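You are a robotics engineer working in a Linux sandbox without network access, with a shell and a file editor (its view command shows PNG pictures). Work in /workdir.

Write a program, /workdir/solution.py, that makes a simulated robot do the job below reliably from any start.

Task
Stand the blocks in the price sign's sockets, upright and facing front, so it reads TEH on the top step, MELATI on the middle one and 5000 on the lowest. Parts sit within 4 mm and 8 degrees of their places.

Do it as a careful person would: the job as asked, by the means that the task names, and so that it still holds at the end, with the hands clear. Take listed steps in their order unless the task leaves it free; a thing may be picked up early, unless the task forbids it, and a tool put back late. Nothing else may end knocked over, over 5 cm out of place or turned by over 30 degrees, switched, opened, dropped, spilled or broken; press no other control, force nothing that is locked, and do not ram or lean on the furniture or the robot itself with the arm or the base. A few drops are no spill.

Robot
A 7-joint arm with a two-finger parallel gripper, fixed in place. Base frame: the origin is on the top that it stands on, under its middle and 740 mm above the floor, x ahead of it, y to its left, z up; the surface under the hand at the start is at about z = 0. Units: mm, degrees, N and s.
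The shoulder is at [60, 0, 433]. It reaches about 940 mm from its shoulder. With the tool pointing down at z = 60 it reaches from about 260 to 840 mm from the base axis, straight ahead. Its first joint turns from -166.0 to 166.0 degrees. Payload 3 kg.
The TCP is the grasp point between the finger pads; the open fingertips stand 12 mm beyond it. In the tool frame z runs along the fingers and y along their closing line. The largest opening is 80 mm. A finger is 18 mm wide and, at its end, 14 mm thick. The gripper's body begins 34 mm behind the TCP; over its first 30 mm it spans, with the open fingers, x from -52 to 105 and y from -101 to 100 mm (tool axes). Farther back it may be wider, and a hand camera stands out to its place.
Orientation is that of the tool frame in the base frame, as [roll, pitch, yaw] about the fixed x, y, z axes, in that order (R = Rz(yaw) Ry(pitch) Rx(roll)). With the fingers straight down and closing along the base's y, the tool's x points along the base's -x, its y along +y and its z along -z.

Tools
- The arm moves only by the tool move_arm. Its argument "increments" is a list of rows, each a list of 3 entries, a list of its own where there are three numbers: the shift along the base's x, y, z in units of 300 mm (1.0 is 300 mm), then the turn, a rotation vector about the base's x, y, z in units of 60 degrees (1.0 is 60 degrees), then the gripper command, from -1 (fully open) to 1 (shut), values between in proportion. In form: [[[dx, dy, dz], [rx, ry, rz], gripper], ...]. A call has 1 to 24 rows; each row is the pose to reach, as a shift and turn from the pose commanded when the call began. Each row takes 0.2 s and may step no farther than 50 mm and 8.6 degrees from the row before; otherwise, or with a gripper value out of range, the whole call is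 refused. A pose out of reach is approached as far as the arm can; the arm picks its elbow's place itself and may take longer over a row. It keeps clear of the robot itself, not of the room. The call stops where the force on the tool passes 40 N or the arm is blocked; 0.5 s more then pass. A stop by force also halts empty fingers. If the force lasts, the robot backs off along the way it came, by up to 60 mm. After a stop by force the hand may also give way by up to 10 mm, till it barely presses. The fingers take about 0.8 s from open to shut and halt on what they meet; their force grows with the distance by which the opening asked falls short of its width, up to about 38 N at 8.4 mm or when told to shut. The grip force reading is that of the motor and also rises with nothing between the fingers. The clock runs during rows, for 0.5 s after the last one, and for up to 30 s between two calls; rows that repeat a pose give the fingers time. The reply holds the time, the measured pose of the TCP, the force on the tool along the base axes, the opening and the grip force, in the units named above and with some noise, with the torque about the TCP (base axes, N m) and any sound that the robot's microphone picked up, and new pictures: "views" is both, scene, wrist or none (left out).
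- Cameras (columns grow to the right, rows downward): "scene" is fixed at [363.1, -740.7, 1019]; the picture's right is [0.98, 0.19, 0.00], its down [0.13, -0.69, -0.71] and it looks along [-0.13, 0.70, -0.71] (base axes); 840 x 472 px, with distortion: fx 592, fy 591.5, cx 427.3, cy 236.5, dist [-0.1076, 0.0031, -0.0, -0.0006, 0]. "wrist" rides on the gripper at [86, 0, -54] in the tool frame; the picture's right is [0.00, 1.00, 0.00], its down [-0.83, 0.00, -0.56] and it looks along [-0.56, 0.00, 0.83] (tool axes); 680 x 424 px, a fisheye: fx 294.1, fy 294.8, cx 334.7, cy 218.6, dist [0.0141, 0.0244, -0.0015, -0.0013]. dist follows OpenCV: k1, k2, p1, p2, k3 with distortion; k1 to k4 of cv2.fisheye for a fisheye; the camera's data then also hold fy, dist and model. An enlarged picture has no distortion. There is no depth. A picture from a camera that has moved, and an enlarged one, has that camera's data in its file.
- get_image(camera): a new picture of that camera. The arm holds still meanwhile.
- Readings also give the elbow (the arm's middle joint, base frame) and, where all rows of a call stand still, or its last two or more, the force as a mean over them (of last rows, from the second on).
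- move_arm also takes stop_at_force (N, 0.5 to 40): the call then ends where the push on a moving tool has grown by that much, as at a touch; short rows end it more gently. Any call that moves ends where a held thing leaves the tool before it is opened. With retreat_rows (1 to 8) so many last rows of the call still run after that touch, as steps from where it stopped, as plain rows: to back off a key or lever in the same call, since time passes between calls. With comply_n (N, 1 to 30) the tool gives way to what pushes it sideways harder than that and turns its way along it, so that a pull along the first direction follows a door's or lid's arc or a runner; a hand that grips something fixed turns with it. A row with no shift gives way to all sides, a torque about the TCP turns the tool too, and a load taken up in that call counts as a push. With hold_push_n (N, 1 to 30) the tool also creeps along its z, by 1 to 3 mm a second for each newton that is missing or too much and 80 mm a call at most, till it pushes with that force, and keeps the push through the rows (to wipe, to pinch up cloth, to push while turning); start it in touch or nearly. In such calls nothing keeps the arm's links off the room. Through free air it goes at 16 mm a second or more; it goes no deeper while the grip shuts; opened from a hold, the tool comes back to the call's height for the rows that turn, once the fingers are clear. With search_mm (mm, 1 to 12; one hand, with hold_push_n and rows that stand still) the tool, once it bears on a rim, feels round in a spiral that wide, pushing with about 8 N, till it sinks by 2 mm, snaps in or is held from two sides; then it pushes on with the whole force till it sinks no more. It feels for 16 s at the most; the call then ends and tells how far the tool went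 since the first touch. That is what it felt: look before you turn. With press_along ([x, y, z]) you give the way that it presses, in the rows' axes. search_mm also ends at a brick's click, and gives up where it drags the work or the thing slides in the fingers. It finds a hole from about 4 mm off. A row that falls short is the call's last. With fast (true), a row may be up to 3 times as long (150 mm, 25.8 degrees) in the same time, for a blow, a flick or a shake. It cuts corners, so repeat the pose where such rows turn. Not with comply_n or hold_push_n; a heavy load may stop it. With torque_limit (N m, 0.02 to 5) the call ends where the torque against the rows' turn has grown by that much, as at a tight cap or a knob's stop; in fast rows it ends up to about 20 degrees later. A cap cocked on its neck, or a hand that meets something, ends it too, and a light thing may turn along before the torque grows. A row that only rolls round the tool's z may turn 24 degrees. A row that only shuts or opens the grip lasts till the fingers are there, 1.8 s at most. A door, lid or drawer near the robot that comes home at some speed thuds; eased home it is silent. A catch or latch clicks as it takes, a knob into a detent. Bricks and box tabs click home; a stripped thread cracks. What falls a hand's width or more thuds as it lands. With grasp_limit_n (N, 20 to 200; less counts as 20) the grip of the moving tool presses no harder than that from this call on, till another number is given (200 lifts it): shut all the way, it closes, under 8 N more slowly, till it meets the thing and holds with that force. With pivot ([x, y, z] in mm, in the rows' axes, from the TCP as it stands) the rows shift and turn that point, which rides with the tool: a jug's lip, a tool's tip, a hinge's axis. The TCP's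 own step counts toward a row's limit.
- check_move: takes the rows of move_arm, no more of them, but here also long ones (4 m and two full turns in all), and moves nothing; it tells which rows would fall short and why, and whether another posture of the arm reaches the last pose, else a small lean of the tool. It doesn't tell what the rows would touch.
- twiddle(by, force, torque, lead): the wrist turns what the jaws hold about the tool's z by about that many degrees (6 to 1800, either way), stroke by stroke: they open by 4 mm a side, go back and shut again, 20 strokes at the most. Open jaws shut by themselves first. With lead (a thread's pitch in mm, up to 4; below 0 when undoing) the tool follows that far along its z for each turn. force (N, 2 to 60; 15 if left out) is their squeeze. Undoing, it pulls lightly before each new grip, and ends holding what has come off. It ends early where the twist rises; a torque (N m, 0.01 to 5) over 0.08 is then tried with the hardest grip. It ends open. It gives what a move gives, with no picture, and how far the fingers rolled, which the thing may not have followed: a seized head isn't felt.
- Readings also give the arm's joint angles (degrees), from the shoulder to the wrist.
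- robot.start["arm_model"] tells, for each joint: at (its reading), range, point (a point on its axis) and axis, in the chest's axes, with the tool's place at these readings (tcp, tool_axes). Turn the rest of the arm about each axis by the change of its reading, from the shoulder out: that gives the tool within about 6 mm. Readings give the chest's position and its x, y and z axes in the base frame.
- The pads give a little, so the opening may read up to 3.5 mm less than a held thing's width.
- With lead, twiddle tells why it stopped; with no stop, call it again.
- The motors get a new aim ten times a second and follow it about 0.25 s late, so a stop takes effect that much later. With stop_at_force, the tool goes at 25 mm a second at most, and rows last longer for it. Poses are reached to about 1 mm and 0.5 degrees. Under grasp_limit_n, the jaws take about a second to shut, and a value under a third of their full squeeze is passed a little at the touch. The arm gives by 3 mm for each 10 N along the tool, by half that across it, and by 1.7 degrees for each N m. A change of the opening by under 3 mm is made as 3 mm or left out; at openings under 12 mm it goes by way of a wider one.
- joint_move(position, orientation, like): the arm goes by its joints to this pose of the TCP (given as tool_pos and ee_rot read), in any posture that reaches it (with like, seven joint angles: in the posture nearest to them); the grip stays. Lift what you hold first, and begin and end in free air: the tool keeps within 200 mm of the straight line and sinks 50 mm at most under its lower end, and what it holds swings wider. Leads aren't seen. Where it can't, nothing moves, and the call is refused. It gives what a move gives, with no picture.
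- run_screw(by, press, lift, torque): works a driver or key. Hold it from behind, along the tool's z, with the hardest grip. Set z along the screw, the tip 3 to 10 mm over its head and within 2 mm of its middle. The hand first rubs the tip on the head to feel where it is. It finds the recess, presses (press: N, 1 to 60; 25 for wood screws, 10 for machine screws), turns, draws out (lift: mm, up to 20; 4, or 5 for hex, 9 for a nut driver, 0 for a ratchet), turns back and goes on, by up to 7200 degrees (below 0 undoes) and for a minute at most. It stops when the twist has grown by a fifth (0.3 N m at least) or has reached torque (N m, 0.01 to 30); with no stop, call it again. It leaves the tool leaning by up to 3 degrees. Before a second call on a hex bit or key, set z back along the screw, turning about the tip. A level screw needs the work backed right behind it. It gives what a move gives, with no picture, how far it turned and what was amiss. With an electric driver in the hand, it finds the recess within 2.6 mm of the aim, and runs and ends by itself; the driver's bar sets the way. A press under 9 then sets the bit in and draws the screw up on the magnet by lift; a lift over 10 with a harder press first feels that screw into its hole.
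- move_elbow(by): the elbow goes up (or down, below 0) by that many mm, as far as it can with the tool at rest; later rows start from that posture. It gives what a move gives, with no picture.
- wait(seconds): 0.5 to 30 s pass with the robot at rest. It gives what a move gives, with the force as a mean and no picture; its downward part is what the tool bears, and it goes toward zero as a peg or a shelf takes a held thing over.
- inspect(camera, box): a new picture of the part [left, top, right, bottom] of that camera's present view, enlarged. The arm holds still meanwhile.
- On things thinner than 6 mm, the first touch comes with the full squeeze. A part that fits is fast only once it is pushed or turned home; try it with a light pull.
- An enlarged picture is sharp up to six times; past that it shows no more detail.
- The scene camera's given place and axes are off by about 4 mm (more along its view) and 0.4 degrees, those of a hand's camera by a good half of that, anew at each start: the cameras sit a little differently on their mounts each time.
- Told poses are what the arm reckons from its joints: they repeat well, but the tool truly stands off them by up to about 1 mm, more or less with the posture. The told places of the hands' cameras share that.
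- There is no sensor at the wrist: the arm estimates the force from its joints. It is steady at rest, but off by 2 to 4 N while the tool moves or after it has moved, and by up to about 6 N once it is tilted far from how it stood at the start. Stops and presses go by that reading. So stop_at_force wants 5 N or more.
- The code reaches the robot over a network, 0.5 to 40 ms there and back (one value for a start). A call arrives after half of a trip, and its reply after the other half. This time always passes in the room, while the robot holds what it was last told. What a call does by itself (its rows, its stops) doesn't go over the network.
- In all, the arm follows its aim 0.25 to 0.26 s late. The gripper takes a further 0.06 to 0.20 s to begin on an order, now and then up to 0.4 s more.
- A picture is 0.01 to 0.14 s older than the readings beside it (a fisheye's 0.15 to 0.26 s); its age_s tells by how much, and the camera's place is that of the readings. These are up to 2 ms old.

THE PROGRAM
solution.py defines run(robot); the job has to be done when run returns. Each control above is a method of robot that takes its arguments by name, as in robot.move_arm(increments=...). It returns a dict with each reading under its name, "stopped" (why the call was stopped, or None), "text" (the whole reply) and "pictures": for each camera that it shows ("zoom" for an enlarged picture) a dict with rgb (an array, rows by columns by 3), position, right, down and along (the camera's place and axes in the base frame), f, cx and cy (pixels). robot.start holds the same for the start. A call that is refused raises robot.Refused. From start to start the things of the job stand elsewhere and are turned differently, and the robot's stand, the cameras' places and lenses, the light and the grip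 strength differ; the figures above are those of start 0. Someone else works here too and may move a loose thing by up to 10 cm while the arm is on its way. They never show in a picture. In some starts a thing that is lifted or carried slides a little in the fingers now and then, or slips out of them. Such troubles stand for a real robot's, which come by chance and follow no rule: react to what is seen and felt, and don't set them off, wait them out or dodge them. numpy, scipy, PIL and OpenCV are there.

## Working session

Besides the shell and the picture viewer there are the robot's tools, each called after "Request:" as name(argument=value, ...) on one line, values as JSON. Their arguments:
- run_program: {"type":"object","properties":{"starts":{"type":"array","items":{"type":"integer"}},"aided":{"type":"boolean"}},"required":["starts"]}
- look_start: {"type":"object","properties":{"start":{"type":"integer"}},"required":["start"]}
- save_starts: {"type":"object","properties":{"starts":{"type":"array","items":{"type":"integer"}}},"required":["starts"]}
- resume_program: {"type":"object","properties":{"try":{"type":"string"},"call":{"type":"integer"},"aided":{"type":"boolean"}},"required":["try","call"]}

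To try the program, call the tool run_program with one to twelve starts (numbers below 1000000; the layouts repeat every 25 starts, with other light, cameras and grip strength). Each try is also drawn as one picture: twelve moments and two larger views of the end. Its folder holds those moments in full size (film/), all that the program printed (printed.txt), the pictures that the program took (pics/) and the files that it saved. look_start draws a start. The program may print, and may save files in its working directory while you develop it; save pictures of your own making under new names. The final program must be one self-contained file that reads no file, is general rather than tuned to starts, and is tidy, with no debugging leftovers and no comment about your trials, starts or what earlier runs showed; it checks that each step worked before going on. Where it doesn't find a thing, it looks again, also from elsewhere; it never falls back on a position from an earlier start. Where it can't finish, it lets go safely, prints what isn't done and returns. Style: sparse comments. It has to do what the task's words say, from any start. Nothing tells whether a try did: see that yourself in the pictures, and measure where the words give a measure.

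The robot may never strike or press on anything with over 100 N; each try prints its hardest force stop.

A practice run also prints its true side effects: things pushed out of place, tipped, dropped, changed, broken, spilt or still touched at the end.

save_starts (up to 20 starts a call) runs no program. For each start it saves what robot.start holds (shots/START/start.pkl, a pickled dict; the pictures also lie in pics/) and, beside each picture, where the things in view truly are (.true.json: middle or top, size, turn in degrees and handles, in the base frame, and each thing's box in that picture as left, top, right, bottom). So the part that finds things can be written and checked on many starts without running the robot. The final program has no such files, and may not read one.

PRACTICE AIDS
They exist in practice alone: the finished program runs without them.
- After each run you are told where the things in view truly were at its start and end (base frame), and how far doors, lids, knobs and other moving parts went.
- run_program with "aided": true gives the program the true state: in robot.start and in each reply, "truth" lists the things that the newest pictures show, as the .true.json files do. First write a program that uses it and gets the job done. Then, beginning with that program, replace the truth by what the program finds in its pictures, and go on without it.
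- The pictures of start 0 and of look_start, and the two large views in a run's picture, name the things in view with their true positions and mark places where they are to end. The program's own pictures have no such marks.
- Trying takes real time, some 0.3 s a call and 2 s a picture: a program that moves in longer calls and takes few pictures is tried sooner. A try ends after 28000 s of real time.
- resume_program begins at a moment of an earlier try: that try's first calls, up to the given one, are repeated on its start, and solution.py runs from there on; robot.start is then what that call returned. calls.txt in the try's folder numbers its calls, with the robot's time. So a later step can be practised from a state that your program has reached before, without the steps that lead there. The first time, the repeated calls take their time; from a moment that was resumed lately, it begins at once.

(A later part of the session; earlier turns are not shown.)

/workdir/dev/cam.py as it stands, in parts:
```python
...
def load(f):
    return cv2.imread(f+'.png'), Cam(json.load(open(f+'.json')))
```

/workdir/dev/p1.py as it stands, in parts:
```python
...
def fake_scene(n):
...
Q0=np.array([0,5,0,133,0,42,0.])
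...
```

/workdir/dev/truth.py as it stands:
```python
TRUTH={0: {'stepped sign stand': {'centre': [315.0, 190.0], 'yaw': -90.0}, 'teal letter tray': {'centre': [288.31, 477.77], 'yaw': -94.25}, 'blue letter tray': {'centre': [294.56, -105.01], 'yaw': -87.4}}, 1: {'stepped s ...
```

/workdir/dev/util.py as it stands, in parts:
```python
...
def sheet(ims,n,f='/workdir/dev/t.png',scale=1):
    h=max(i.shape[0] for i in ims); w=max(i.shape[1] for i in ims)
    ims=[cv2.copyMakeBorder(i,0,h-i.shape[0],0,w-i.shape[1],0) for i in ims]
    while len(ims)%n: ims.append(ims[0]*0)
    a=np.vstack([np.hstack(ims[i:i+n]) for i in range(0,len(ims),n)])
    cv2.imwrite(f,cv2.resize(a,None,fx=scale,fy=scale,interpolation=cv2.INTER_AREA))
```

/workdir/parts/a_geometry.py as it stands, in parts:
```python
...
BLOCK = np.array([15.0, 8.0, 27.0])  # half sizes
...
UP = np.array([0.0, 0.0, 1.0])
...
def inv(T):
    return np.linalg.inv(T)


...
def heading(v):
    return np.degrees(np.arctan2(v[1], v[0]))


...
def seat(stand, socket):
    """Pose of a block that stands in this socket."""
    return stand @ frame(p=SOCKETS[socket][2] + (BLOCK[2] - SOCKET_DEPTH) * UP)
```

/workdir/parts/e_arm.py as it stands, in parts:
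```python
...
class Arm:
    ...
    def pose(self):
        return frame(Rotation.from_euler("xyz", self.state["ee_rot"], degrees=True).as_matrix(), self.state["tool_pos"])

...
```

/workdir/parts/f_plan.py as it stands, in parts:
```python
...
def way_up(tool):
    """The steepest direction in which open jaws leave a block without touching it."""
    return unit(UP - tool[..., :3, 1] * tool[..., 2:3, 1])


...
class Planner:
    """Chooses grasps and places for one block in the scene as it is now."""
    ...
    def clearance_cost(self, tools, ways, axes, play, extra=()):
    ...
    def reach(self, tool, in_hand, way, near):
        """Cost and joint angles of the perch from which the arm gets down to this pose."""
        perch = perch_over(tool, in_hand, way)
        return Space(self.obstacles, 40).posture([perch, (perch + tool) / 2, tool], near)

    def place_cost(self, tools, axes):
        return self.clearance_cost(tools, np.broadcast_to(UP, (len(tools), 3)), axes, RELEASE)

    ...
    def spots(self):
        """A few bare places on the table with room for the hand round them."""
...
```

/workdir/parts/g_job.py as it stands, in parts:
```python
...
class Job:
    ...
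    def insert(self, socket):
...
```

```bash
cd /workdir; cat parts/g_job.py; cat dev/log.py; cat dev/p1.py; cat dev/util.py
```

```text
# ---------------------------------------------------------------- the job

# Poses for pictures of the whole table: bearings, tilt, radius and height. Later ones serve when a thing isn't found.
OVERVIEWS = [((60, 0, -60), 15, 370, 430), ((80, 30, -25, -80), 30, 380, 400), ((70, 15, -35, -85), 5, 350, 450)]
MOUNT_DOUBT = np.array([2.5, 2.5, 2.5, 0.25, 0.25, 0.25])
OVER_SOCKET = SOCKET_DEPTH + 12.0
SEATING_FORCE = 18.0


class Job:
    def __init__(self, robot):
        self.robot, self.arm = robot, Arm(robot)
        self.scene, self.views = None, []
        self.failures = []  # tool poses at which something went wrong
        self.given_up = set()
        self.surveys_in_vain = 0
        self.rest = None  # where the held block is to be set down, if not in a socket

    # ------------------------------------------------------------ looking

    def survey(self):
        """Finds everything anew."""
        arm = self.arm
        arm.rise()
        if not arm.held:
            arm.grip(OPEN)
        room = self.scene.room if self.scene else [PLATE, POLE, TABLE]
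        bearings, tilt, radius, height = OVERVIEWS[self.surveys_in_vain % len(OVERVIEWS)]
        self.views = []
        for bearing in bearings[::1 if arm.pose[1, 3] > 0 else -1]:
            T = frame(pointing_down(bearing, tilt), SHOULDER * [1, 1, 0] + rot(2, bearing) @ [radius, 0, height])
            q = arm.space(room).posture([T], arm.joints)[1]
            if q is not None:
                arm.travel(q, room)
                self.views.append(arm.look())
        overviews = list(self.views)
        self.scene = scene = Scene(overviews)
        self.measure_stand()
        scene.add_trays(self.views)
        self.examine(apply(scene.stand, CORNERS * [130, 80, 65] + 65 * UP))
        self.find_blocks(overviews)
        self.read_blocks()
        scene.add_clutter([view for view in self.views if view.lens is not None])

    def look_at(self, target, facings):
        q = viewpoint(self.arm, self.scene, target, facings, [view.eye for view in self.views])
        if q is not None:
            self.arm.travel(q, self.scene.room)
            self.views.append(self.arm.look())
        return q is not None

    def measure_stand(self):
        """Looks at the stand from the side and the front; that also shows how the camera really sits on the hand."""
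        scene = self.scene
        x, y, _, centre = scene.stand[:3].T
        for facings in ([x + 2 * UP, -x + 2 * UP], [-y + 1.1 * UP]):
            self.look_at(centre + 65 * UP, facings)
        for view in self.views:
            view.pose = view.told
        scene.stand = fit(self.views, STAND_SHAPE, settle(self.views, STAND_SHAPE, scene.stand, "stand"), "stand", [],
                          [20, 20, 0, 0, 0, 10], (8, 6, 4, 3, 2, 2, 2), MOUNT_DOUBT)
        self.arm.reseat = inv(self.views[0].told) @ self.views[0].pose
        if min(evidence([view], STAND_SHAPE, scene.stand, "stand", [], 2)[:2].min() for view in self.views[-2:]) < SURE_OF_STAND:
            raise Trouble("the pictures of the stand don't agree")

    def examine(self, region):
        """Enlarges this region of the last picture, and finds and reads the blocks in it."""
        scene, view = self.scene, self.arm.zoom(self.views[-1], region)
        earlier = self.views[:-1]
        for block in [block for block in scene.blocks if not block.glyph]:
            if view.read(view.valid, apply(block.pose, CORNERS * BLOCK)).all():
                scene.refit(block, [view] + sharpest(earlier, block.pose[None, :3, 3]))
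        scene.add_blocks(view, earlier)
        for block in scene.blocks:
            block.read(view, scene.solids(block))
        self.views.append(view)

    def find_blocks(self, overviews):
        """Has a close look at each patch in a block's colour that is still unexplained."""
        scene, visited = self.scene, []
        while len(scene.blocks) + bool(self.arm.held) < len(SOCKETS) and len(visited) < 8:
            spots = [view.at_height(pixel, 35) for view in overviews for pixel, _ in scene.strays(view)]
            spots = [spot for spot in spots if sum(np.linalg.norm(spot - seen) < 45 for seen in visited) == 0]
            if not spots:
                return
            trays = [T for T in scene.trays if all(np.linalg.norm(T[:3, 3] + 35 * UP - seen) > 1 for seen in visited)
                     and any(point_gap(spot - 35 * UP, T, np.r_[TRAY, 1]) < 5 for spot in spots)]
            if trays:
                T = min(trays, key=lambda T: distance(T, self.arm.pose))
                side = -T[:3, 1] * np.sign(T[:3, 1] @ (T[:3, 3] - SHOULDER))
                facing, half = side + 1.3 * UP, [135, 85, 35]
            else:
                T, half = frame(p=spots[0] - 35 * UP), [80, 80, 50]
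                facing = -scene.stand[:3, 1] + 2 * UP
            visited.append(T[:3, 3] + 35 * UP)
            if self.look_at(visited[-1], [facing]):
                self.examine(apply(T, CORNERS * half + 35 * UP))

    def read_blocks(self):
        for block in list(self.scene.blocks):
            for _ in range(3):
                fronts = [-block.pose[:3, 1]] + ([] if block.backed else [block.pose[:3, 1]])
                facings = [front + 0.9 * UP for front in fronts if front[2] > -0.35]
                if block.glyph or not facings or not self.look_at(block.pose[:3, 3], facings):
                    break
                self.examine(block.pose[:3, 3] + CORNERS * [110, 110, 35])

    # ------------------------------------------------------------ handling

    def pick(self, block, plan):
        arm, scene = self.arm, self.scene
        _, grasp, play, q = plan
        arm.grip(2 * BLOCK[closing_axis(inv(grasp))] + play)
        self.failures.append(block.pose @ grasp)
        arm.travel(q, scene.room)
        if not scene.refit(block, [arm.look()]):
            raise Trouble("a block is no longer where it was")
        tool = block.pose @ grasp
        if not arm.descend(tool):
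            raise Trouble("the hand met something on its way to a block")
        opening, in_hand = arm.opening, squared(inv(arm.pose) @ block.pose)
        arm.grip(0)
        if not arm.grips(in_hand):
            arm.grip(opening)
            raise Trouble("the fingers missed a block")
        self.failures.pop()
        arm.held, arm.in_hand = block, in_hand
        scene.blocks.remove(block)
        arm.rise(way_up(tool))

    def aim_over(self, socket):
        """Checks block and stand in one picture; tells whether the grasp is still as planned."""
        arm, planned = self.arm, self.arm.in_hand
        view = arm.look(between_fingers=True)
        arm.track_held(view)
        if socket is not None and not self.scene.track_stand(view, arm.boxes()):
            raise Trouble("the stand is no longer where it was")
        return (np.abs(difference(arm.in_hand, planned)) < 3).all()

    def insert(self, socket):
        arm, scene = self.arm, self.scene

        def tool(height):
            return shifted(seat(scene.stand, socket) @ inv(arm.in_hand), height * UP)

        if not arm.descend(tool(OVER_SOCKET)):
            raise Trouble("the block met something on its way to the socket")
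        if not self.aim_over(socket):
            return False
        seated = tool(0)
        if not arm.descend(tool(SOCKET_DEPTH + 4)):
            raise Trouble("the block met something over the socket")
        arm.descend(shifted(seated, -1.5 * UP), SEATING_FORCE, step=4)
        if arm.pose[2, 3] > seated[2, 3] + 3:
            arm.rows(np.zeros(6), [0, 0], hold_push_n=8, search_mm=4, press_along=[0, 0, -1])
        if arm.pose[2, 3] > seated[2, 3] + 4:
            raise Trouble("the block doesn't go into its socket")
        return True

    def let_go(self, target):
        """Opens, rises, and checks that the block stays at the target."""
        arm, block = self.arm, self.arm.held
        arm.grip(2 * BLOCK[closing_axis(arm.in_hand)] + RELEASE)
        block.pose = target
        self.scene.blocks.append(block)
        arm.rise()
        if not self.scene.refit(block, [arm.look()]):
            raise Trouble("a block didn't stay where it was put")

    def put(self):
        """Takes the held block to its socket if it can go there, or else to the table."""
        arm, scene, block = self.arm, self.scene, self.arm.held
        planner = self.planner(block)
        sockets = self.sockets_for(block)
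        seats = [seat(scene.stand, k) for k in sockets]
        rests = (T for turns in range(3) for T in planner.rests(arm.pose @ arm.in_hand, turns))
        target, q = planner.put(arm.in_hand, itertools.chain(seats if self.rest is None else [self.rest], rests))
        if target is None:
            raise Trouble("there is no place for the block as it is held")
        socket = next((k for k, T in zip(sockets, seats) if T is target), None)
        self.failures.append(target @ inv(arm.in_hand))
        arm.travel(q, scene.room)
        as_planned = self.aim_over(socket)
        if as_planned and socket is None:
            tool = target @ inv(arm.in_hand)
            arm.descend(shifted(tool, -UP))
            if arm.pose[2, 3] > tool[2, 3] + 6:
                raise Trouble("the block met something on its way to the table")
        elif as_planned:
            as_planned, target = self.insert(socket), seat(scene.stand, socket)
        self.failures.pop()
        if as_planned:
            self.let_go(target)
            if socket is None:
                self.views = [arm.look()]
                self.read_blocks()
        arm.rise()

    # ------------------------------------------------------------ choosing

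    def planner(self, block):
        return Planner(self.scene, block, self.arm.joints, self.failures)

    def unfilled(self):
        filled = {self.scene.socket_of(block) for block in self.scene.blocks} if self.scene else set()
        return [k for k in range(len(SOCKETS)) if k not in filled]

    def due(self):
        """The empty sockets of the lowest unfinished step."""
        sockets = [k for k in self.unfilled() if k not in self.given_up]
        return [k for k in sockets if SOCKETS[k][1] == SOCKETS[sockets[0]][1]]

    def in_the_way(self, socket, without=None):
        T = seat(self.scene.stand, socket)
        return [block for block in self.scene.blocks if block is not without
                and min(gap_to(shifted(T, height * UP), [(block.pose, BLOCK)]) for height in (0, 50)) < 2.5]

    def sockets_for(self, block):
        return [k for k in self.due() if SOCKETS[k][0] == block.glyph and not self.in_the_way(k, block)]

    def fetch(self):
        """Picks up the block that helps most; tells whether there was one."""
        scene = self.scene
        loose = [block for block in scene.blocks if scene.socket_of(block) is None]
        for k in self.due():
            plans = [(plan, block) for block in loose if k in self.sockets_for(block)
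                     for plan in [self.planner(block).carry(block.pose, seat(scene.stand, k))] if plan]
            if plans:
                plan, block = min(plans, key=lambda option: option[0][0])
                self.rest = None
                self.pick(block, plan)
                return True
        needed = [block for block in loose if self.sockets_for(block)]
        if not needed:
            needed = [block for k in self.due() for block in loose
                      if not block.glyph and block.material == material_of(SOCKETS[k][0])]
        busy = [block.pose for block in needed] + [seat(scene.stand, k) for k in self.due()]
        near = [block for block in loose if block not in needed and scene.ground(block.pose[None, :3, 3])[0] > TRAY_FLOOR
                or block not in needed and any(distance(block.pose, other.pose) < 120 for other in needed)]
        for block in needed + sorted(near, key=lambda block: min(distance(block.pose, T) for T in busy)):
            seats = [seat(scene.stand, k) for k in self.sockets_for(block)]
            plan, self.rest = self.planner(block).by_way_of_table(seats)
            if plan:
                self.pick(block, plan)
                return True
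        return False

    def work(self):
        """Goes on till a fresh survey shows nothing left that can be done."""
        stale, troubles = True, 0
        for _ in range(120):
            try:
                surveyed = stale
                if stale:
                    self.survey()
                    stale = False
                if self.arm.held:
                    self.put()
                elif self.due() and self.fetch():
                    self.surveys_in_vain = 0
                elif not self.due() and surveyed:
                    return
                else:
                    stale = True
                    self.surveys_in_vain += surveyed
                    if self.surveys_in_vain >= len(OVERVIEWS):
                        self.given_up.update(self.due())
                        self.surveys_in_vain = 0
            except (Trouble, self.robot.Refused) as trouble:
                print(f"Looking again: {trouble}.")
                self.surveys_in_vain += stale
                stale, troubles = True, troubles + 1
                if troubles > 20:
                    return

    def finish(self):
        """Sets down what is still held, lifts the hand clear and tells what isn't done."""
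        arm = self.arm
        try:
            arm.rise()
            if arm.held:
                planner = self.planner(arm.held)
                target, q = planner.put(arm.in_hand, [T for turns in range(3) for T in planner.rests(arm.pose, turns)])
                if q is not None:
                    arm.travel(q, self.scene.room)
                arm.descend(shifted(arm.aim, -arm.aim[2, 3] * UP))
                arm.grip(arm.state["grip_width"] + RELEASE)
                arm.rise()
        except (Trouble, self.robot.Refused) as trouble:
            print(f"While clearing up: {trouble}.")
        missing = [f"{SOCKETS[k][0]} of {ROWS[SOCKETS[k][1]]}" for k in self.unfilled()]
        print("Not done: " + ", ".join(missing) + "." if missing else "The sign reads " + " ".join(ROWS[::-1]) + ".")


def run(robot):
    job = Job(robot)
    job.work()
    job.finish()

# ---- development only: records every call
import pickle as _pk, time as _tm
class _Log:
    def __init__(s, robot):
        s._r = robot; s.start = robot.start; s.Refused = robot.Refused; s.calls = [('start', {}, robot.start)]; s.n = 0
    def __getattr__(s, name):
        f = getattr(s._r, name)
        def call(**kw):
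            s.n += 1
            try:
                r = f(**kw)
            except s.Refused as e:
                print('   REFUSED', name, e); raise
            s.calls.append((name, kw, r))
            if r.get('stopped') or 'sound' in r['text']:
                print('   [%d] %s t=%s STOPPED: %s' % (s.n, name, r.get('t'), r.get('stopped')), [l for l in r['text'].split('\n') if 'sound' in l])
            return r
        return call
_run = run
def run(robot):
    global LOG
    LOG = _Log(robot); t0 = _tm.time(); c0 = _tm.process_time()
    try:
        _run(LOG)
    finally:
        print('real %.0f s, cpu %.0f s' % (_tm.time() - t0, _tm.process_time() - c0))
        for _, _, r in LOG.calls:
            for p in r.get('pictures', {}).values():
                p['png'] = cv2.imencode('.png', p.pop('rgb'))[1]
        _pk.dump(LOG.calls, open('log.pkl', 'wb'))
# offline planning of whole jobs on all layouts
import sys,time; sys.path.insert(0,'/workdir/dev')
from util import *
from truth import TRUTH
exec(source())
def P(t,z=0): return frame(rot(2,t['yaw']),[*t['centre'][:2],z])
def fake_scene(n):
    th=TRUTH[n]; sc=Scene.__new__(Scene); sc.stand=P(th['stepped sign stand']); sc.blocks=[]; sc.trays=[]
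    for nm,rows in (('teal letter tray',('L0E ','5M0T')),('blue letter tray',(' TA0','HI E'))):
        sc.trays.append(P(th[nm])@frame(p=[0,2.5,0]))
        for j,w in enumerate(rows):
            for i,g in enumerate(w):
                if g!=' ': b=Block(P(th[nm])@frame(p=[(i-1.5)*58,(j-.5)*85,31]),material_of(g)); b.glyph=g; sc.blocks.append(b)
    d=np.subtract(th['teal letter tray']['centre'],th['blue letter tray']['centre']); yaw=round(heading(d)/45)*45-90
    F=frame(rot(2,yaw)); te=(inv(F)@[*th['teal letter tray']['centre'],0,1])
    sc.room=[PLATE,POLE,TABLE,box([590,-1500,0],[2000,1500,1500],F)]
    C=F@frame(p=[te[0]-20,te[1]+265,0]); sc.clutter=[box([-95,-120,0],[95,120,70],C),box([-71,-90,70],[71,90,140],C)]
    sc.table=apply(F,np.array([[-150,te[1]-950,0],[590,te[1]-950,0],[590,te[1]+280,0],[-150,te[1]+280,0.]]))[:,:2]
    sc.bare=(sc.inside(GRID)>0)
    return sc
Q0=np.array([0,5,0,133,0,42,0.])
class FakeArm:
    joints=Q0; held=None
    camera=frame(np.array([[0,1,0],[-.829,0,-.559],[-.559,0,.829]]).T,[86,0,-54])
    def space(s,o): return Space(o,80)
class FakeJob(Job):
    def __init__(s,sc): s.scene=sc; s.arm=FakeArm(); s.failures=[]; s.given_up=set(); s.rest=None; s.log=[]; s.bad=0
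    def go(s,q,held=None):
        way=Space(s.scene.room+[EVERYTHING],32,held).route(s.arm.joints,q)
        if way is None: s.log.append('NOROUTE'); s.bad+=1
        s.arm.joints=q
    def pick(s,block,plan):
        c,G,play,q=plan; s.go(q); s.scene.blocks.remove(block); T=block.pose@G
        ks=s.sockets_for(block); pl=s.planner(block)
        target,q2=pl.put(inv(G),[seat(s.scene.stand,k) for k in ks] if s.rest is None else [s.rest])
        s.go(q2,inv(G)); block.pose=target; s.scene.blocks.append(block); U=target@G
        ax='xyz'[closing_axis(inv(G))]; t=lambda T:round(np.degrees(np.arcsin(T[2,0])))
        s.log.append(block.glyph+('' if s.rest is None else '>table%d'%turns_needed(target,block))+('' if ax=='y' and t(T)==0==t(U) and play>10 else '(%s %d/%d%s)'%(ax,t(T),t(U),'' if play>10 else 'n'))+('' if abs(G[2,3]-15)<1 else ':%d'%G[2,3]))
if __name__=='__main__':
  for n in map(int,sys.argv[1:]):
    j=FakeJob(fake_scene(n)); t0=time.time()
    while j.due() and len(j.log)<25 and j.fetch(): pass
    print(n,'left',j.unfilled(),'%.0fs'%(time.time()-t0),' '.join(j.log),flush=True)
import pickle, glob, sys, os
import numpy as np, cv2
np.set_printoptions(precision=2,suppress=True,linewidth=200)
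def source(*names):
    fs=sorted(glob.glob('/workdir/parts/*.py'))
    return '\n'.join(open(f).read() for f in fs if not names or os.path.basename(f)[0] in names)
def loadlog(d):
    if not os.path.isdir(d): d=sorted(glob.glob(f'/workdir/runs/{d}*'))[0]
    L=pickle.load(open(d+'/log.pkl','rb'))
    for _,_,r in L:
        for p in r.get('pictures',{}).values(): p['rgb']=cv2.imdecode(p['png'],1)
    return L
def sheet(ims,n,f='/workdir/dev/t.png',scale=1):
    h=max(i.shape[0] for i in ims); w=max(i.shape[1] for i in ims)
    ims=[cv2.copyMakeBorder(i,0,h-i.shape[0],0,w-i.shape[1],0) for i in ims]
    while len(ims)%n: ims.append(ims[0]*0)
    a=np.vstack([np.hstack(ims[i:i+n]) for i in range(0,len(ims),n)])
    cv2.imwrite(f,cv2.resize(a,None,fx=scale,fy=scale,interpolation=cv2.INTER_AREA))
```

View /workdir/start0/pics/000_scene.png

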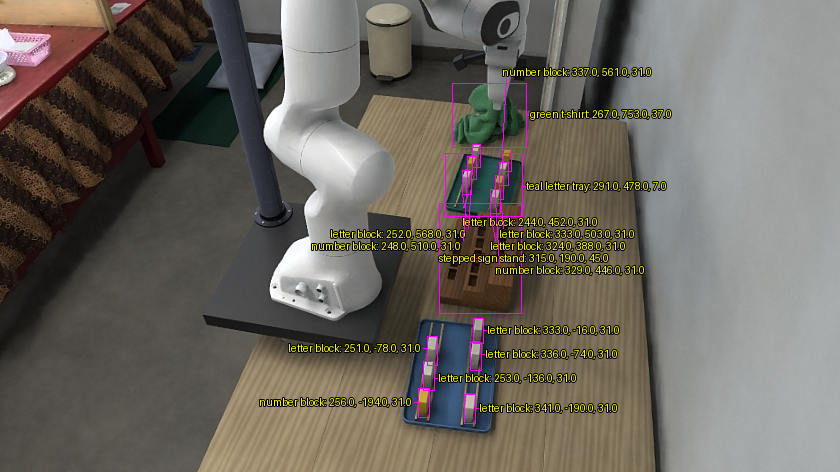

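```bash
cd /workdir; cat dev/o1.txt dev/o2.txt dev/p2.py; cat dev/vt.py; python3 - <<'E'
import sys; sys.path.insert(0,'dev')
from truth import TRUTH
for n in range(25):
    t=TRUTH[n]; print(n, ' | '.join('%s %5.0f %5.0f y%5.0f'%(k[:4],*t[k]['centre'][:2],t[k]['yaw']) for k in ('stepped sign stand','teal letter tray','blue letter tray')))
E
ls runs; ls shots | head -40
```

```text
0 left [] 26s NOROUTE 5(y -10/-10):25 0(y -10/-10):25 0(y -10/-10):25 0>table0 0(y -10/-10):25 M E(y 10/10) L(y -10/-10) A(y -10/-10) T(y 10/10) I(y 10/10) T(x 30/30):8 E(y 20/20):8 H(y 10/10):8
1 left [] 22s NOROUTE 5:21 0(y 10/10):25 0(y -10/-10):25 0>table0(y -20/-20):8 0:21 M E L A(y 10/10) T(y 20/20) I(y -10/-10) T(x -10/-10):8 E H(y -10/-10):8
2 left [] 22s 5:21 0:21 0:21 0>table0(x 30/30):21 0(y 10/10):25 M E L A(y -10/-10) T(y 10/10) I(y 30/30):21 T(y -10/-10):8 E H(y 20/20):8
3 left [3, 4, 5, 6, 7, 8, 9, 10, 11, 12] 156s NOROUTE 5(y 10/10):25 0(y -10/-10):25 0(y -10/-10):25 A>table0(y -20/-20):8 E>table0(x 10/10):8 T>table0(x -10/-10):0
4 left [] 21s 5:21 0:21 0(y 10/10):25 0>table0(x 30/30):21 0(y 10/10):25 M E L A(y -10/-10) T(y 10/10) I(y -10/-10) T(y -10/-10):8 E H(y -20/-20):8
5 left [] 23s 5(y -10/-10):25 0:21 0:21 0>table0(x 30/30):21 0(y 10/10):25 M E L(y -10/-10) A(y 20/20) T I T(y -10/-10):8 E H(y 20/20)
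6 left [] 26s NOROUTE 5(y -10/-10):25 0(y -10/-10):25 0(y -10/-10):25 0>table0 0(y -10/-10):25 M E(y 20/20) L(y -10/-10) A(y -10/-10) T:21 I T(x -10/-10):8 E(y -10/-10):8 H(y 10/10):8
7 left [] 29s NOROUTE 0:21 0:21 5>table0(y -30/-30) 5:21 0>table0(x 30/30):21 0(y 10/10):25 M(y -10/-10) E L(y -20/-20) A(y 10/10) T I T(x -10/-10):8 E(y 10/10):8 H(y 20/20):8
8 left [] 18s NOROUTE 5:21 0:21 0(y -10/-10):25 0(y -10/-10):25 M E L A(y -10/-10) T(y 20/20) I(y -10/-10) T(x -10/-10):8 E(y -30/-30):8 H(y 20/20):8
9 left [] 25s 0:21 0:21 0(y -10/-10):25 5>table0(y 20/20):8 5:21 M E L(y 20/20) A(y -10/-10) T I(y 20/20) T(y -10/-10):8 E(y -10/-10):8 H
10 left [] 23s 5(y -10/-10):25 0:21 0:21 0>table0(y 60/60):8 0(y 10/10):25 M E L(y -10/-10) A(y 20/20) T I T(y -10/-10):8 E H(y 20/20)
11 left [] 30s 0:21 0:21 5>table0(y -30/-30) 5:21 0>table0(x 30/30):21 0:21 M(y -10/-10) E L(y -30/-30) A(y -10/-10) T I(y 20/20) T(y -10/-10):8 E(y -10/-10):8 H(y 10/10):8
12 left [] 24s 0:21 0:21 0(y 10/10):25 5>table0(y -30/-30) 5:21 M E L(y 20/20) A(y -10/-10) T I(y 20/20) T(y -10/-10):8 E(y -10/-10):8 H(y -10/-10):8
13 left [] 22s NOROUTE 5:21 0(y -10/-10):25 0(y -10/-10):25 0(y -10/-10):25 M E L A(y 10/10) T(y 30/30):21 I(y -10/-10) NOROUTE T(x 40/40):8 NOROUTE E H(y -20/-20):8
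14 left [1, 3, 4, 5, 6, 7, 8, 9, 10, 11, 12] 541s NOROUTE 5(y -10/-10):25 0(x 10/10):21 T>table0 M>table0(y -10/-10) A>table0(y -10/-10):8 E>table0(x -10/-10):8 NOROUTE E>table0(x -10/-10):0 T>table0(y -10/-10)
15 left [] 23s NOROUTE 5:21 0(y 10/10):25 0:21 0>table0(y 50/50):0 0:21 M E L A(y 10/10):21 T(y 30/30):21 I(y -10/-10) T(x -10/-10):8 E H(y 10/10):8
16 left [] 22s 5(y -10/-10):25 0:21 0:21 0>table0(x 30/30):21 0(y 10/10):25 M E L(y -10/-10) A(y -10/-10) T I T(y -10/-10):8 E H(y 20/20):8
17 left [] 22s NOROUTE 5:21 0:21 0(y -10/-10):25 0>table0(y -20/-20):8 0:21 M E L A(y 10/10) T(y 20/20) I(y -10/-10) T(y -10/-10):8 E H
18 left [] 21s NOROUTE 5(y -10/-10):25 0:21 0:21 0>table0(y 10/10):8 0(y 10/10):25 M E L(y -10/-10) A(y 20/20) T(y 10/10) I(y -10/-10) T(y -10/-10) E(y -10/-10):8 H(y -20/-20):8
19 left [] 25s NOROUTE 0:21 0:21 0(y 10/10):25 5>table0(y -30/-30) 5:21 M(y -10/-10) E L(y -20/-20) A(y 20/20) T I(y 10/10) T(y 10/10) E(y 10/10):8 H(y 20/20):8
20 left [] 30s 5(y 10/10):25 0(y 10/10):25 0(y -10/-10):25 0>table0(y -10/-10) 0(y -10/-10):25 M E L(y 10/10) T(y 20/20) I(y 10/10) A>table0(x 50/50):21 A(y 10/10) T(x 40/40):8 E(y 30/30):8 H(y -10/-10):8
21 left [] 21s 5(y -10/-10):25 0:21 0:21 0(y 10/10):25 M E L(y -10/-10) A(y -10/-10) T:21 I(y 30/30):21 T(y -10/-10) E(y 10/10):8 H
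from p1 import *
for n in (3,14):
  sc=fake_scene(n); b=[b for b in sc.blocks if b.glyph=='0'][2]; print(b.pose[:3,3],heading(b.pose[:,0]))
  pl=Planner(sc,b,Q0,[]); print(pl.spots())
  tools=b.pose@GRASPS
  for play in (16,7):
    c=pl.clearance_cost(tools,way_up(tools),GRASP_AXES,play,[(b.pose,BLOCK)]); ok=np.nonzero(np.isfinite(c))[0]
    print(play,len(ok))
    seen=set()
    for i in ok[np.argsort((c+GRASP_COSTS)[ok])]:
        if GRASP_DIRECTIONS[i] in seen: continue
        seen.add(GRASP_DIRECTIONS[i]); T=tools[i]; sp=Space(pl.obstacles,40); pe=perch_over(T,inv(GRASPS[i]),UP)
        if play==16 and GRASP_AXES[i]==0 or play==7 and GRASP_AXES[i]==0: print('  ','xyz'[GRASP_AXES[i]],T[:3,2],T[:3,0],GRASPS[i][:3,3],'low %.0f'%sp.posture([T],Q0)[0],'perch %.0f'%sp.posture([pe],Q0)[0],'both %.0f'%sp.posture([pe,T],Q0)[0])
print(forward(Q0)[0][:3,3])
import sys,time; sys.path.insert(0,'/workdir/dev')
from util import *
from truth import TRUTH
exec(source('a','b','c','d'))
RUNS=['007','015_start33','016_start27','016_start46','016_start34','016_start42','016_start31']
LAY={'007':0,'015_start33':8,'016_start27':2,'016_start46':21,'016_start34':9,'016_start42':17,'016_start31':6}
def toolpose(s): return frame(Rotation.from_euler('xyz',s['ee_rot'],degrees=True).as_matrix(),s['tool_pos'])
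def mk(r,tint,fix=np.eye(4)):
    p=list(r['pictures'].values())[0]; T=toolpose(r['state'])
    v=View(p,fix,tint,[(T@B,h) for B,h in hand_boxes(r['state']['grip_width'])[:5]]); v.tool=T; v.r=r
    return v
def tagged(L,t): return [r for n,kw,r in L if r.get('tag')==t]
def P(t,z=0): return frame(rot(2,t['yaw']),[*t['centre'][:2],z])
COL={'table':(90,140,170),'white':(255,255,255),'yellow':(0,255,255),'stand':(20,60,140),'teal':(130,130,0),'blue':(255,60,0),'cloth':(0,200,0)}
def classes(v):
    o=np.zeros(v.rgb.shape,np.uint8)
    for k,c in COL.items(): o[v.mask(k)>0]=c
    o[v.valid==0]=(v.rgb[...,::-1][v.valid==0]*[1,.5,1]).astype(np.uint8)
    return o
def draw(v,items,k=2,crop=None,reach=2):
    im=cv2.resize(v.rgb[...,::-1].astype(np.uint8),None,fx=k,fy=k,interpolation=cv2.INTER_CUBIC); allp=[]
    for shape,T,mat,others in items:
        p,a,o,w=edge_offsets(v,shape,T,mat,others,reach)
        for u,u2,ww in zip(v.project(p),v.project(p+a*o[:,None]),w):
            cv2.circle(im,tuple(np.rint((u+.5)*k-.5).astype(int).tolist()),1,(0,0,255),-1); allp.append(u)
            if ww>.15*w.max(): cv2.circle(im,tuple(np.rint((u2+.5)*k-.5).astype(int).tolist()),1,(0,255,0),-1)
    if crop and allp:
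        c=(np.mean(allp,0)*k).astype(int); x,y=np.clip(c-crop//2,0,np.array(im.shape[1::-1])-crop).clip(0); im=im[y:y+crop,x:x+crop]
    return im
0 step   315   190 y  -90 | teal   288   478 y  -94 | blue   295  -105 y  -87
1 step   324   286 y  -89 | teal   289   572 y  -89 | blue   296    17 y  -88
2 step   487    58 y -135 | teal   671   258 y -142 | blue   284  -140 y -134
3 step   279   281 y  -86 | teal   310   578 y  -96 | blue   308     5 y  -86
4 step   470    63 y -136 | teal   679   264 y -130 | blue   284  -142 y -131
5 step   497    60 y -129 | teal   695   292 y -147 | blue   287  -129 y -128
6 step   309   200 y  -85 | teal   332   502 y  -87 | blue   301  -104 y  -86
7 step   284   384 y  -84 | teal   304   707 y  -98 | blue   292   105 y  -83
8 step   322   288 y  -97 | teal   310   583 y  -70 | blue   299    -9 y  -87
9 step   571   116 y  126 | teal   708   345 y -154 | blue   342    -6 y -122
10 step   497    59 y -133 | teal   715   277 y -149 | blue   277  -145 y -129
11 step   533    94 y -131 | teal   739   323 y -151 | blue   308  -107 y -139
12 step   544    73 y -150 | teal   724   313 y -133 | blue   324   -90 y -135
13 step   305   282 y  -88 | teal   295   584 y  -90 | blue   291     9 y  -84
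14 step   302   187 y  -95 | teal   303   494 y -101 | blue   298  -101 y  -87
15 step   257   289 y  -92 | teal   292   600 y  -99 | blue   292    15 y  -90
16 step   499    53 y -135 | teal   708   276 y -148 | blue   290  -146 y -131
17 step   302   294 y  -83 | teal   293   605 y  -89 | blue   297    14 y  -90
18 step   255   381 y  -86 | teal   290   673 y  -96 | blue   295   109 y  -88
19 step   280   393 y  -98 | teal   309   705 y  -95 | blue   296   117 y  -88
20 step   391    30 y -137 | teal   636   210 y -143 | blue   217  -184 y -130
21 step   396  -299 y -175 | teal   707  -306 y  177 | blue   102  -290 y -161
22 step   492    73 y -133 | teal   714   271 y -118 | blue   296  -139 y -120
23 step   306   -98 y  -91 | teal   316   206 y  -87 | blue   291  -397 y  -83
24 step   446  -319 y  179 | teal   728  -285 y -178 | blue   175  -290 y  173
002_start1
004_start0
005_start24
006_start0
007_start0
008_start0
009_start0
010_start0
011_start0
012_start0
013_start0
015_start33
016_start27
016_start31
016_start34
016_start42
016_start46
0
1
10
11
12
13
14
15
16
17
18
19
2
20
21
22
23
24
25
26
3
4
5
50
6
7
8
9
```

```bash
cd /workdir/dev; cat > p3.py <<'E'
from p1 import *
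for n in (3,14):
  sc=fake_scene(n); zs=[b for b in sc.blocks if b.glyph=='0']; b=zs[2]; print(b.pose[:3,3],heading(b.pose[:,0]))
  pl=Planner(sc,b,Q0,[]); print(pl.spots())
  src=b.pose; t0=time.time()
  tools=b.pose@GRASPS
  for play in (16,7):
    c=pl.clearance_cost(tools,way_up(tools),GRASP_AXES,play,[(b.pose,BLOCK)]); ok=np.nonzero(np.isfinite(c))[0]
    print(play,len(ok),len(GRASPS),time.time()-t0)
    seen=set()
    for i in ok[np.argsort((c+GRASP_COSTS)[ok])]:
        T=tools[i]; r=pl.reach(T,inv(GRASPS[i]),way_up(T),Q0)[0]
        if np.isfinite(r): print('  ','xyz'[GRASP_AXES[i]],GRASP_DIRECTIONS[i],'first' if GRASP_DIRECTIONS[i] not in seen else '',T[:3,2],T[:3,0],GRASPS[i][:3,3],'%.0f %.0f'%(r,c[i]))
        seen.add(GRASP_DIRECTIONS[i])
E
timeout 500 python3 p3.py | head -90
```

```text
[272.13 -84.75  31.  ] -86.03
[array([ 40., 480.,   0.]), array([-80., 420.,   0.]), array([480., 240.,   0.])]
16 534 9060 0.7290184497833252
   y 82 first [-0.01  0.17 -0.98] [-0.07  0.98  0.17] [0. 0. 8.] 143 7
   y 118 first [-0.01  0.17 -0.98] [ 0.07 -0.98 -0.17] [0. 0. 8.] 127 7
   y 118  [-0.01  0.17 -0.98] [ 0.07 -0.98 -0.17] [ 0.  0. 15.] 131 7
   y 82  [-0.01  0.17 -0.98] [-0.07  0.98  0.17] [ 0.  0. 15.] 147 7
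   y 82  [-0.01  0.17 -0.98] [-0.07  0.98  0.17] [ 6.  0. 15.] 141 7
   y 118  [-0.01  0.17 -0.98] [ 0.07 -0.98 -0.17] [ 6.  0. 15.] 125 7
   y 118  [-0.01  0.17 -0.98] [ 0.07 -0.98 -0.17] [6. 0. 8.] 121 7
   y 82  [-0.01  0.17 -0.98] [-0.07  0.98  0.17] [6. 0. 8.] 137 7
   y 82  [-0.01  0.17 -0.98] [-0.07  0.98  0.17] [-6.  0.  8.] 147 7
   y 80  [ 0.01 -0.17 -0.98] [-0.07  0.98 -0.17] [6. 0. 8.] 139 7
   y 118  [-0.01  0.17 -0.98] [ 0.07 -0.98 -0.17] [-6.  0.  8.] 131 7
   y 118  [-0.01  0.17 -0.98] [ 0.07 -0.98 -0.17] [-6.  0. 15.] 135 7
   y 116  [ 0.01 -0.17 -0.98] [ 0.07 -0.98  0.17] [ 6.  0. 15.] 197 7
   y 80  [ 0.01 -0.17 -0.98] [-0.07  0.98 -0.17] [ 6.  0. 15.] 144 7
   y 82  [-0.01  0.17 -0.98] [-0.07  0.98  0.17] [-6.  0. 15.] 150 7
   y 82  [-0.01  0.17 -0.98] [-0.07  0.98  0.17] [0. 0. 0.] 138 14
   y 118  [-0.01  0.17 -0.98] [ 0.07 -0.98 -0.17] [0. 0. 0.] 121 14
   y 82  [-0.01  0.17 -0.98] [-0.07  0.98  0.17] [ 6.  0. 21.] 146 7
   y 118  [-0.01  0.17 -0.98] [ 0.07 -0.98 -0.17] [ 6.  0. 21.] 131 7
   y 82  [-0.01  0.17 -0.98] [-0.07  0.98  0.17] [6. 0. 0.] 132 14
   y 118  [-0.01  0.17 -0.98] [ 0.07 -0.98 -0.17] [6. 0. 0.] 116 14
   y 118  [-0.01  0.17 -0.98] [ 0.07 -0.98 -0.17] [ 0.  0. 21.] 134 7
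   y 82  [-0.01  0.17 -0.98] [-0.07  0.98  0.17] [ 0.  0. 21.] 150 7
   y 116  [ 0.01 -0.17 -0.98] [ 0.07 -0.98  0.17] [ 6.  0. 21.] 195 7
   y 80  [ 0.01 -0.17 -0.98] [-0.07  0.98 -0.17] [ 6.  0. 21.] 155 7
   y 82  [-0.01  0.17 -0.98] [-0.07  0.98  0.17] [-6.  0. 21.] 157 7
   y 118  [-0.01  0.17 -0.98] [ 0.07 -0.98 -0.17] [-6.  0. 21.] 143 7
   y 82  [-0.01  0.17 -0.98] [-0.07  0.98  0.17] [ 6.  0. 25.] 152 7
   y 118  [-0.01  0.17 -0.98] [ 0.07 -0.98 -0.17] [ 6.  0. 25.] 138 7
   y 118  [-0.01  0.17 -0.98] [ 0.07 -0.98 -0.17] [-6.  0.  0.] 126 21
   y 82  [-0.01  0.17 -0.98] [-0.07  0.98  0.17] [-6.  0.  0.] 143 21
   y 118  [-0.01  0.17 -0.98] [ 0.07 -0.98 -0.17] [ 0.  0. 25.] 141 7
   y 82  [-0.01  0.17 -0.98] [-0.07  0.98  0.17] [ 0.  0. 25.] 156 7
   y 82  [-0.01  0.17 -0.98] [-0.07  0.98  0.17] [12.  0. 15.] 138 7
   y 118  [-0.01  0.17 -0.98] [ 0.07 -0.98 -0.17] [12.  0. 15.] 122 7
   y 118  [-0.01  0.17 -0.98] [ 0.07 -0.98 -0.17] [12.  0.  8.] 116 7
   y 82  [-0.01  0.17 -0.98] [-0.07  0.98  0.17] [12.  0.  8.] 132 7
   y 83  [-0.02  0.34 -0.94] [-0.07  0.94  0.34] [0. 0. 0.] 177 30
   y 119  [-0.02  0.34 -0.94] [ 0.07 -0.94 -0.34] [0. 0. 0.] 174 30
   y 121 first [-0.04  0.64 -0.77] [ 0.05 -0.76 -0.64] [0. 0. 8.] 122 28
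   y 85 first [-0.04  0.64 -0.77] [-0.05  0.76  0.64] [0. 0. 8.] 117 28
   y 85  [-0.04  0.64 -0.77] [-0.05  0.76  0.64] [6. 0. 8.] 99 28
   y 121  [-0.04  0.64 -0.77] [ 0.05 -0.76 -0.64] [6. 0. 8.] 105 28
   y 118  [-0.01  0.17 -0.98] [ 0.07 -0.98 -0.17] [-12.   0.   8.] 135 7
   y 116  [ 0.01 -0.17 -0.98] [ 0.07 -0.98  0.17] [12.  0.  8.] 192 7
   y 82  [-0.01  0.17 -0.98] [-0.07  0.98  0.17] [-12.   0.   8.] 150 7
   y 80  [ 0.01 -0.17 -0.98] [-0.07  0.98 -0.17] [12.  0.  8.] 132 7
   y 82  [-0.01  0.17 -0.98] [-0.07  0.98  0.17] [-12.   0.  15.] 154 7
   y 118  [-0.01  0.17 -0.98] [ 0.07 -0.98 -0.17] [-12.   0.  15.] 139 7
   y 80  [ 0.01 -0.17 -0.98] [-0.07  0.98 -0.17] [12.  0. 15.] 143 7
   y 116  [ 0.01 -0.17 -0.98] [ 0.07 -0.98  0.17] [12.  0. 15.] 190 7
   y 82  [-0.01  0.17 -0.98] [-0.07  0.98  0.17] [-6.  0. 25.] 159 7
   y 118  [-0.01  0.17 -0.98] [ 0.07 -0.98 -0.17] [-6.  0. 25.] 144 7
   y 80  [ 0.01 -0.17 -0.98] [-0.07  0.98 -0.17] [ 6.  0. 25.] 160 7
   y 116  [ 0.01 -0.17 -0.98] [ 0.07 -0.98  0.17] [ 6.  0. 25.] 193 7
   y 118  [-0.01  0.17 -0.98] [ 0.07 -0.98 -0.17] [12.  0. 21.] 132 7
   y 82  [-0.01  0.17 -0.98] [-0.07  0.98  0.17] [12.  0. 21.] 147 7
   y 121  [-0.04  0.64 -0.77] [ 0.05 -0.76 -0.64] [ 0.  0. 15.] 131 28
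   y 85  [-0.04  0.64 -0.77] [-0.05  0.76  0.64] [ 0.  0. 15.] 126 28
   y 85  [-0.04  0.64 -0.77] [-0.05  0.76  0.64] [ 6.  0. 15.] 108 28
   y 121  [-0.04  0.64 -0.77] [ 0.05 -0.76 -0.64] [ 6.  0. 15.] 113 28
   y 85  [-0.04  0.64 -0.77] [-0.05  0.76  0.64] [-6.  0.  8.] 135 28
   y 121  [-0.04  0.64 -0.77] [ 0.05 -0.76 -0.64] [-6.  0.  8.] 140 28
   y 82  [-0.01  0.17 -0.98] [-0.07  0.98  0.17] [12.  0.  0.] 128 14
   y 118  [-0.01  0.17 -0.98] [ 0.07 -0.98 -0.17] [12.  0.  0.] 112 14
   y 86 first [-0.05  0.76 -0.64] [-0.04  0.64  0.77] [0. 0. 8.] 42 35
   y 118  [-0.01  0.17 -0.98] [ 0.07 -0.98 -0.17] [12.  0. 25.] 135 7
   y 82  [-0.01  0.17 -0.98] [-0.07  0.98  0.17] [12.  0. 25.] 150 7
   y 86  [-0.05  0.76 -0.64] [-0.04  0.64  0.77] [6. 0. 8.] 38 35
   y 80  [ 0.01 -0.17 -0.98] [-0.07  0.98 -0.17] [12.  0. 21.] 148 7
   y 82  [-0.01  0.17 -0.98] [-0.07  0.98  0.17] [-12.   0.  21.] 160 7
   y 116  [ 0.01 -0.17 -0.98] [ 0.07 -0.98  0.17] [12.  0. 21.] 187 7
   y 118  [-0.01  0.17 -0.98] [ 0.07 -0.98 -0.17] [-12.   0.  21.] 145 7
   y 121  [-0.04  0.64 -0.77] [ 0.05 -0.76 -0.64] [-6.  0. 15.] 140 28
   y 85  [-0.04  0.64 -0.77] [-0.05  0.76  0.64] [-6.  0. 15.] 135 28
   y 86  [-0.05  0.76 -0.64] [-0.04  0.64  0.77] [ 0.  0. 15.] 37 35
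   y 85  [-0.04  0.64 -0.77] [-0.05  0.76  0.64] [12.  0. 15.] 98 28
   y 121  [-0.04  0.64 -0.77] [ 0.05 -0.76 -0.64] [12.  0. 15.] 104 28
   y 86  [-0.05  0.76 -0.64] [-0.04  0.64  0.77] [ 6.  0. 15.] 35 35
   y 85  [-0.04  0.64 -0.77] [-0.05  0.76  0.64] [0. 0. 0.] 106 44
   y 121  [-0.04  0.64 -0.77] [ 0.05 -0.76 -0.64] [0. 0. 0.] 113 44
   y 85  [-0.04  0.64 -0.77] [-0.05  0.76  0.64] [12.  0.  8.] 96 28
   y 121  [-0.04  0.64 -0.77] [ 0.05 -0.76 -0.64] [12.  0.  8.] 102 28
   y 121  [-0.04  0.64 -0.77] [ 0.05 -0.76 -0.64] [ 0.  0. 21.] 130 28
   y 85  [-0.04  0.64 -0.77] [-0.05  0.76  0.64] [ 0.  0. 21.] 126 28
   y 85  [-0.04  0.64 -0.77] [-0.05  0.76  0.64] [ 6.  0. 21.] 107 28
   y 121  [-0.04  0.64 -0.77] [ 0.05 -0.76 -0.64] [ 6.  0. 21.] 112 28Traceback (most recent call last):
  File "/workdir/dev/p3.py", line 13, in <module>
    if np.isfinite(r): print('  ','xyz'[GRASP_AXES[i]],GRASP_DIRECTIONS[i],'first' if GRASP_DIRECTIONS[i] not in seen else '',T[:3,2],T[:3,0],GRASPS[i][:3,3],'%.0f %.0f'%(r,c[i]))
                       ~~~~~^^^^^^^^^^^^^^^^^^^^^^^^^^^^^^^^^^^^^^^^^^^^^^^^^^^^^^^^^^^^^^^^^^^^^^^^^^^^^^^^^^^^^^^^^^^^^^^^^^^^^^^^^^^^^^^^^^^^^^^^^^^^^^^^^^^^^^^^^^^^^^^^^^^^^^^
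BrokenPipeError: [Errno 32] Broken pipe
```

```bash
cd /workdir/dev; cat > p3.py <<'E'
from p1 import *
from collections import Counter
for n in (3,14,15,18):
  sc=fake_scene(n); zs=[b for b in sc.blocks if b.glyph=='0']; b=zs[2]
  for k in range(4):
    pl=Planner(sc,b,Q0,[]); S=seat(sc.stand,k); tools=S@GRASPS
    c=pl.place_cost(tools,GRASP_AXES); ok=np.nonzero(np.isfinite(c))[0]
    out=[]
    for i in ok[np.argsort((c+GRASP_COSTS)[ok])]:
        T=tools[i]; r=pl.reach(T,inv(GRASPS[i]),UP,Q0)[0]
        if np.isfinite(r): out.append('%s%d/%d,%d,%d:%.0f+%.0f'%('xyz'[GRASP_AXES[i]],GRASP_DIRECTIONS[i],*GRASPS[i][:3,3],r,c[i]))
        if len(out)>7: break
    print(n,k,S[:3,3],len(ok),' '.join(out))
E
timeout 500 python3 p3.py | head -90
```

```text
3 0 [217.17 333.82  41.  ] 464 y81/-6,0,21:136+0 y117/-6,0,21:43+0 x18/0,0,15:44+0 x54/0,0,15:33+0 x54/0,0,8:29+0 x18/0,0,8:40+0 y81/-6,0,25:136+0 y117/-6,0,25:121+0
3 1 [219.82 295.91  41.  ] 331 y81/6,0,21:156+0 y81/-6,0,21:164+0 y117/-6,0,21:148+0 y117/6,0,21:176+0 x18/0,0,15:149+0 x54/0,0,15:153+0 x18/0,0,8:134+0 x54/0,0,8:134+0
3 2 [222.47 258.    41.  ] 323 y117/0,0,21:150+0 y81/0,0,21:130+0 y81/-6,0,21:131+0 y81/6,0,21:129+0 y117/-6,0,21:150+0 y117/6,0,21:148+0 x18/0,0,15:131+0 x54/0,0,15:132+0
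3 3 [225.12 220.09  41.  ] 166 x18/0,0,15:135+0 x18/0,0,8:120+0 x18/0,0,21:146+0 x54/0,0,21:152+0 x19/0,0,8:105+7 x19/0,0,15:103+7 x54/0,0,15:141+18 x18/0,0,25:152+0
14 0 [249.19 248.84  41.  ] 341 y81/0,0,21:132+0 y117/0,0,21:150+0 y81/6,0,21:131+0 y81/-6,0,21:135+0 y117/-6,0,21:154+0 y117/6,0,21:149+0 x54/0,0,15:133+0 x18/0,0,15:133+0
14 1 [245.88 210.98  41.  ] 206 x18/0,0,15:131+0 x54/0,0,15:137+0 x18/0,0,8:121+0 x18/0,0,21:143+0 x54/0,0,21:148+0 x19/0,0,8:113+7 x19/0,0,15:111+7 x18/0,0,25:149+0
14 2 [242.56 173.13  41.  ] 195 x18/0,0,8:135+0 x53/0,0,8:150+7 x19/0,0,8:119+7 x53/0,0,15:178+7 x19/0,0,15:115+7 x19/0,0,21:114+7 x18/0,6,8:131+0 x19/0,-6,15:128+7
14 3 [239.25 135.27  41.  ] 191 x53/0,0,8:146+7 x53/0,0,15:157+7 x53/0,6,15:159+7 x53/0,6,8:148+7 x53/0,-6,8:145+7 x19/0,6,8:227+7 x53/0,-6,15:155+7 x19/0,6,15:225+7
15 0 [201.02 347.99  41.  ] 464 y117/0,0,21:35+0 y81/0,0,21:86+0 y81/-6,0,21:73+0 y117/-6,0,21:25+0 x18/0,0,15:39+0 x54/0,0,15:31+0 x54/0,0,8:29+0 x18/0,0,8:37+0
15 1 [199.7  310.01  41.  ] 253 y81/6,0,21:176+0 y117/6,0,21:163+0 x18/0,0,15:155+0 x54/0,0,15:156+0 x54/0,0,8:136+0 x18/0,0,8:137+0 y117/6,0,25:164+0 y81/6,0,25:177+0
15 2 [198.37 272.04  41.  ] 247 y81/0,0,21:130+0 y117/0,0,21:147+0 y81/6,0,21:129+0 y81/-6,0,21:131+0 y117/-6,0,21:148+0 y117/6,0,21:146+0 x18/0,0,15:132+0 x54/0,0,15:130+0
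15 3 [197.05 234.06  41.  ] 227 x54/0,0,15:140+0 x54/0,0,8:128+0 x18/0,0,21:153+0 x54/0,0,21:163+0 x53/0,0,8:143+7 x55/0,0,8:95+7 x53/0,0,15:168+7 x55/0,0,15:96+7
18 0 [193.17 433.82  41.  ] 464 y117/0,0,21:20+0 y81/0,0,21:62+0 y81/-6,0,21:61+0 y81/6,0,21:62+0 y117/6,0,21:20+0 y117/-6,0,21:20+0 x18/0,0,15:34+0 x54/0,0,15:26+0
18 1 [195.82 395.91  41.  ] 464 y117/0,0,21:21+0 y81/0,0,21:67+0 y81/-6,0,21:66+0 y81/6,0,21:68+0 y117/6,0,21:22+0 y117/-6,0,21:21+0 x18/0,0,15:36+0 x54/0,0,15:28+0
18 2 [198.47 358.    41.  ] 464 y117/0,0,21:23+0 y81/0,0,21:89+0 y81/-6,0,21:85+0 y81/6,0,21:93+0 y117/6,0,21:26+0 y117/-6,0,21:21+0 x18/0,0,15:37+0 x54/0,0,15:27+0
18 3 [201.12 320.09  41.  ] 291 x18/0,0,8:53+0 x54/0,0,8:42+0 y118/6,0,25:116+7 y82/6,0,25:107+7 x53/0,0,8:32+7 x55/0,0,8:64+7 x19/0,0,8:61+7 x55/0,0,15:116+7
```

```bash
cd /workdir/dev; cat cam.py; cat > pl.py <<'E'
from vt import *
ims=[]
for n in (14,3,0,18):
    s=pickle.load(open(f'/workdir/shots/{n}/start.pkl','rb')); p=s['pictures']['scene']
    R=np.array([p['right'],p['down'],p['along']]); K=np.array([[p['f'],0,p['cx']],[0,p.get('fy',p['f']),p['cy']],[0,0,1]])
    def pr(P): return cv2.projectPoints((P-p['position'])@R.T,np.zeros(3),np.zeros(3),K,np.array(p.get('dist',[0]*5),float))[0][:,0]
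    k=3; im=cv2.resize(p['rgb'][...,::-1].copy(),None,fx=k,fy=k,interpolation=cv2.INTER_CUBIC)
    C=np.array([[-204,-136,100],[144,-136,100],[144,216,100],[-204,216,100.]])
    u=(pr(C)+.5)*k-.5; cv2.polylines(im,[u.astype(np.int32)],True,(0,0,255),1)
    c=(pr(np.array([[80,40,80.]]))[0]*k).astype(int); ims.append(im[max(c[1]-330,0):c[1]+330,max(c[0]-500,0):c[0]+400])
sheet(ims,2)
E
python3 pl.py
```

```text
import numpy as np, cv2, json
class Cam:
    def __init__(s,p):
        s.p=np.array(p['position'],float); R=np.array([p['right'],p['down'],p['along']],float)
        u,_,v=np.linalg.svd(R); s.R=u@v
        s.K=np.array([[p['f'],0,p['cx']],[0,p.get('fy',p['f']),p['cy']],[0,0,1.]]); s.model=p.get('model'); s.d=np.array(p.get('dist',[0]*5),float)
    def proj(s,X):
        c=(np.asarray(X,float).reshape(-1,3)-s.p)@s.R.T
        if s.model=='fisheye': return cv2.fisheye.projectPoints(c[None],np.zeros(3),np.zeros(3),s.K,s.d)[0][0]
        return cv2.projectPoints(c,np.zeros(3),np.zeros(3),s.K,s.d)[0][:,0]
    def ray(s,uv):
        uv=np.asarray(uv,float).reshape(-1,1,2)
        n=(cv2.fisheye.undistortPoints(uv,s.K,s.d) if s.model=='fisheye' else cv2.undistortPoints(uv,s.K,s.d))[:,0]
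        return np.c_[n,np.ones(len(n))]@s.R
    def onz(s,uv,z):
        r=s.ray(uv); return s.p+r*((z-s.p[2])/r[:,2])[:,None]
def load(f):
    return cv2.imread(f+'.png'), Cam(json.load(open(f+'.json')))
```

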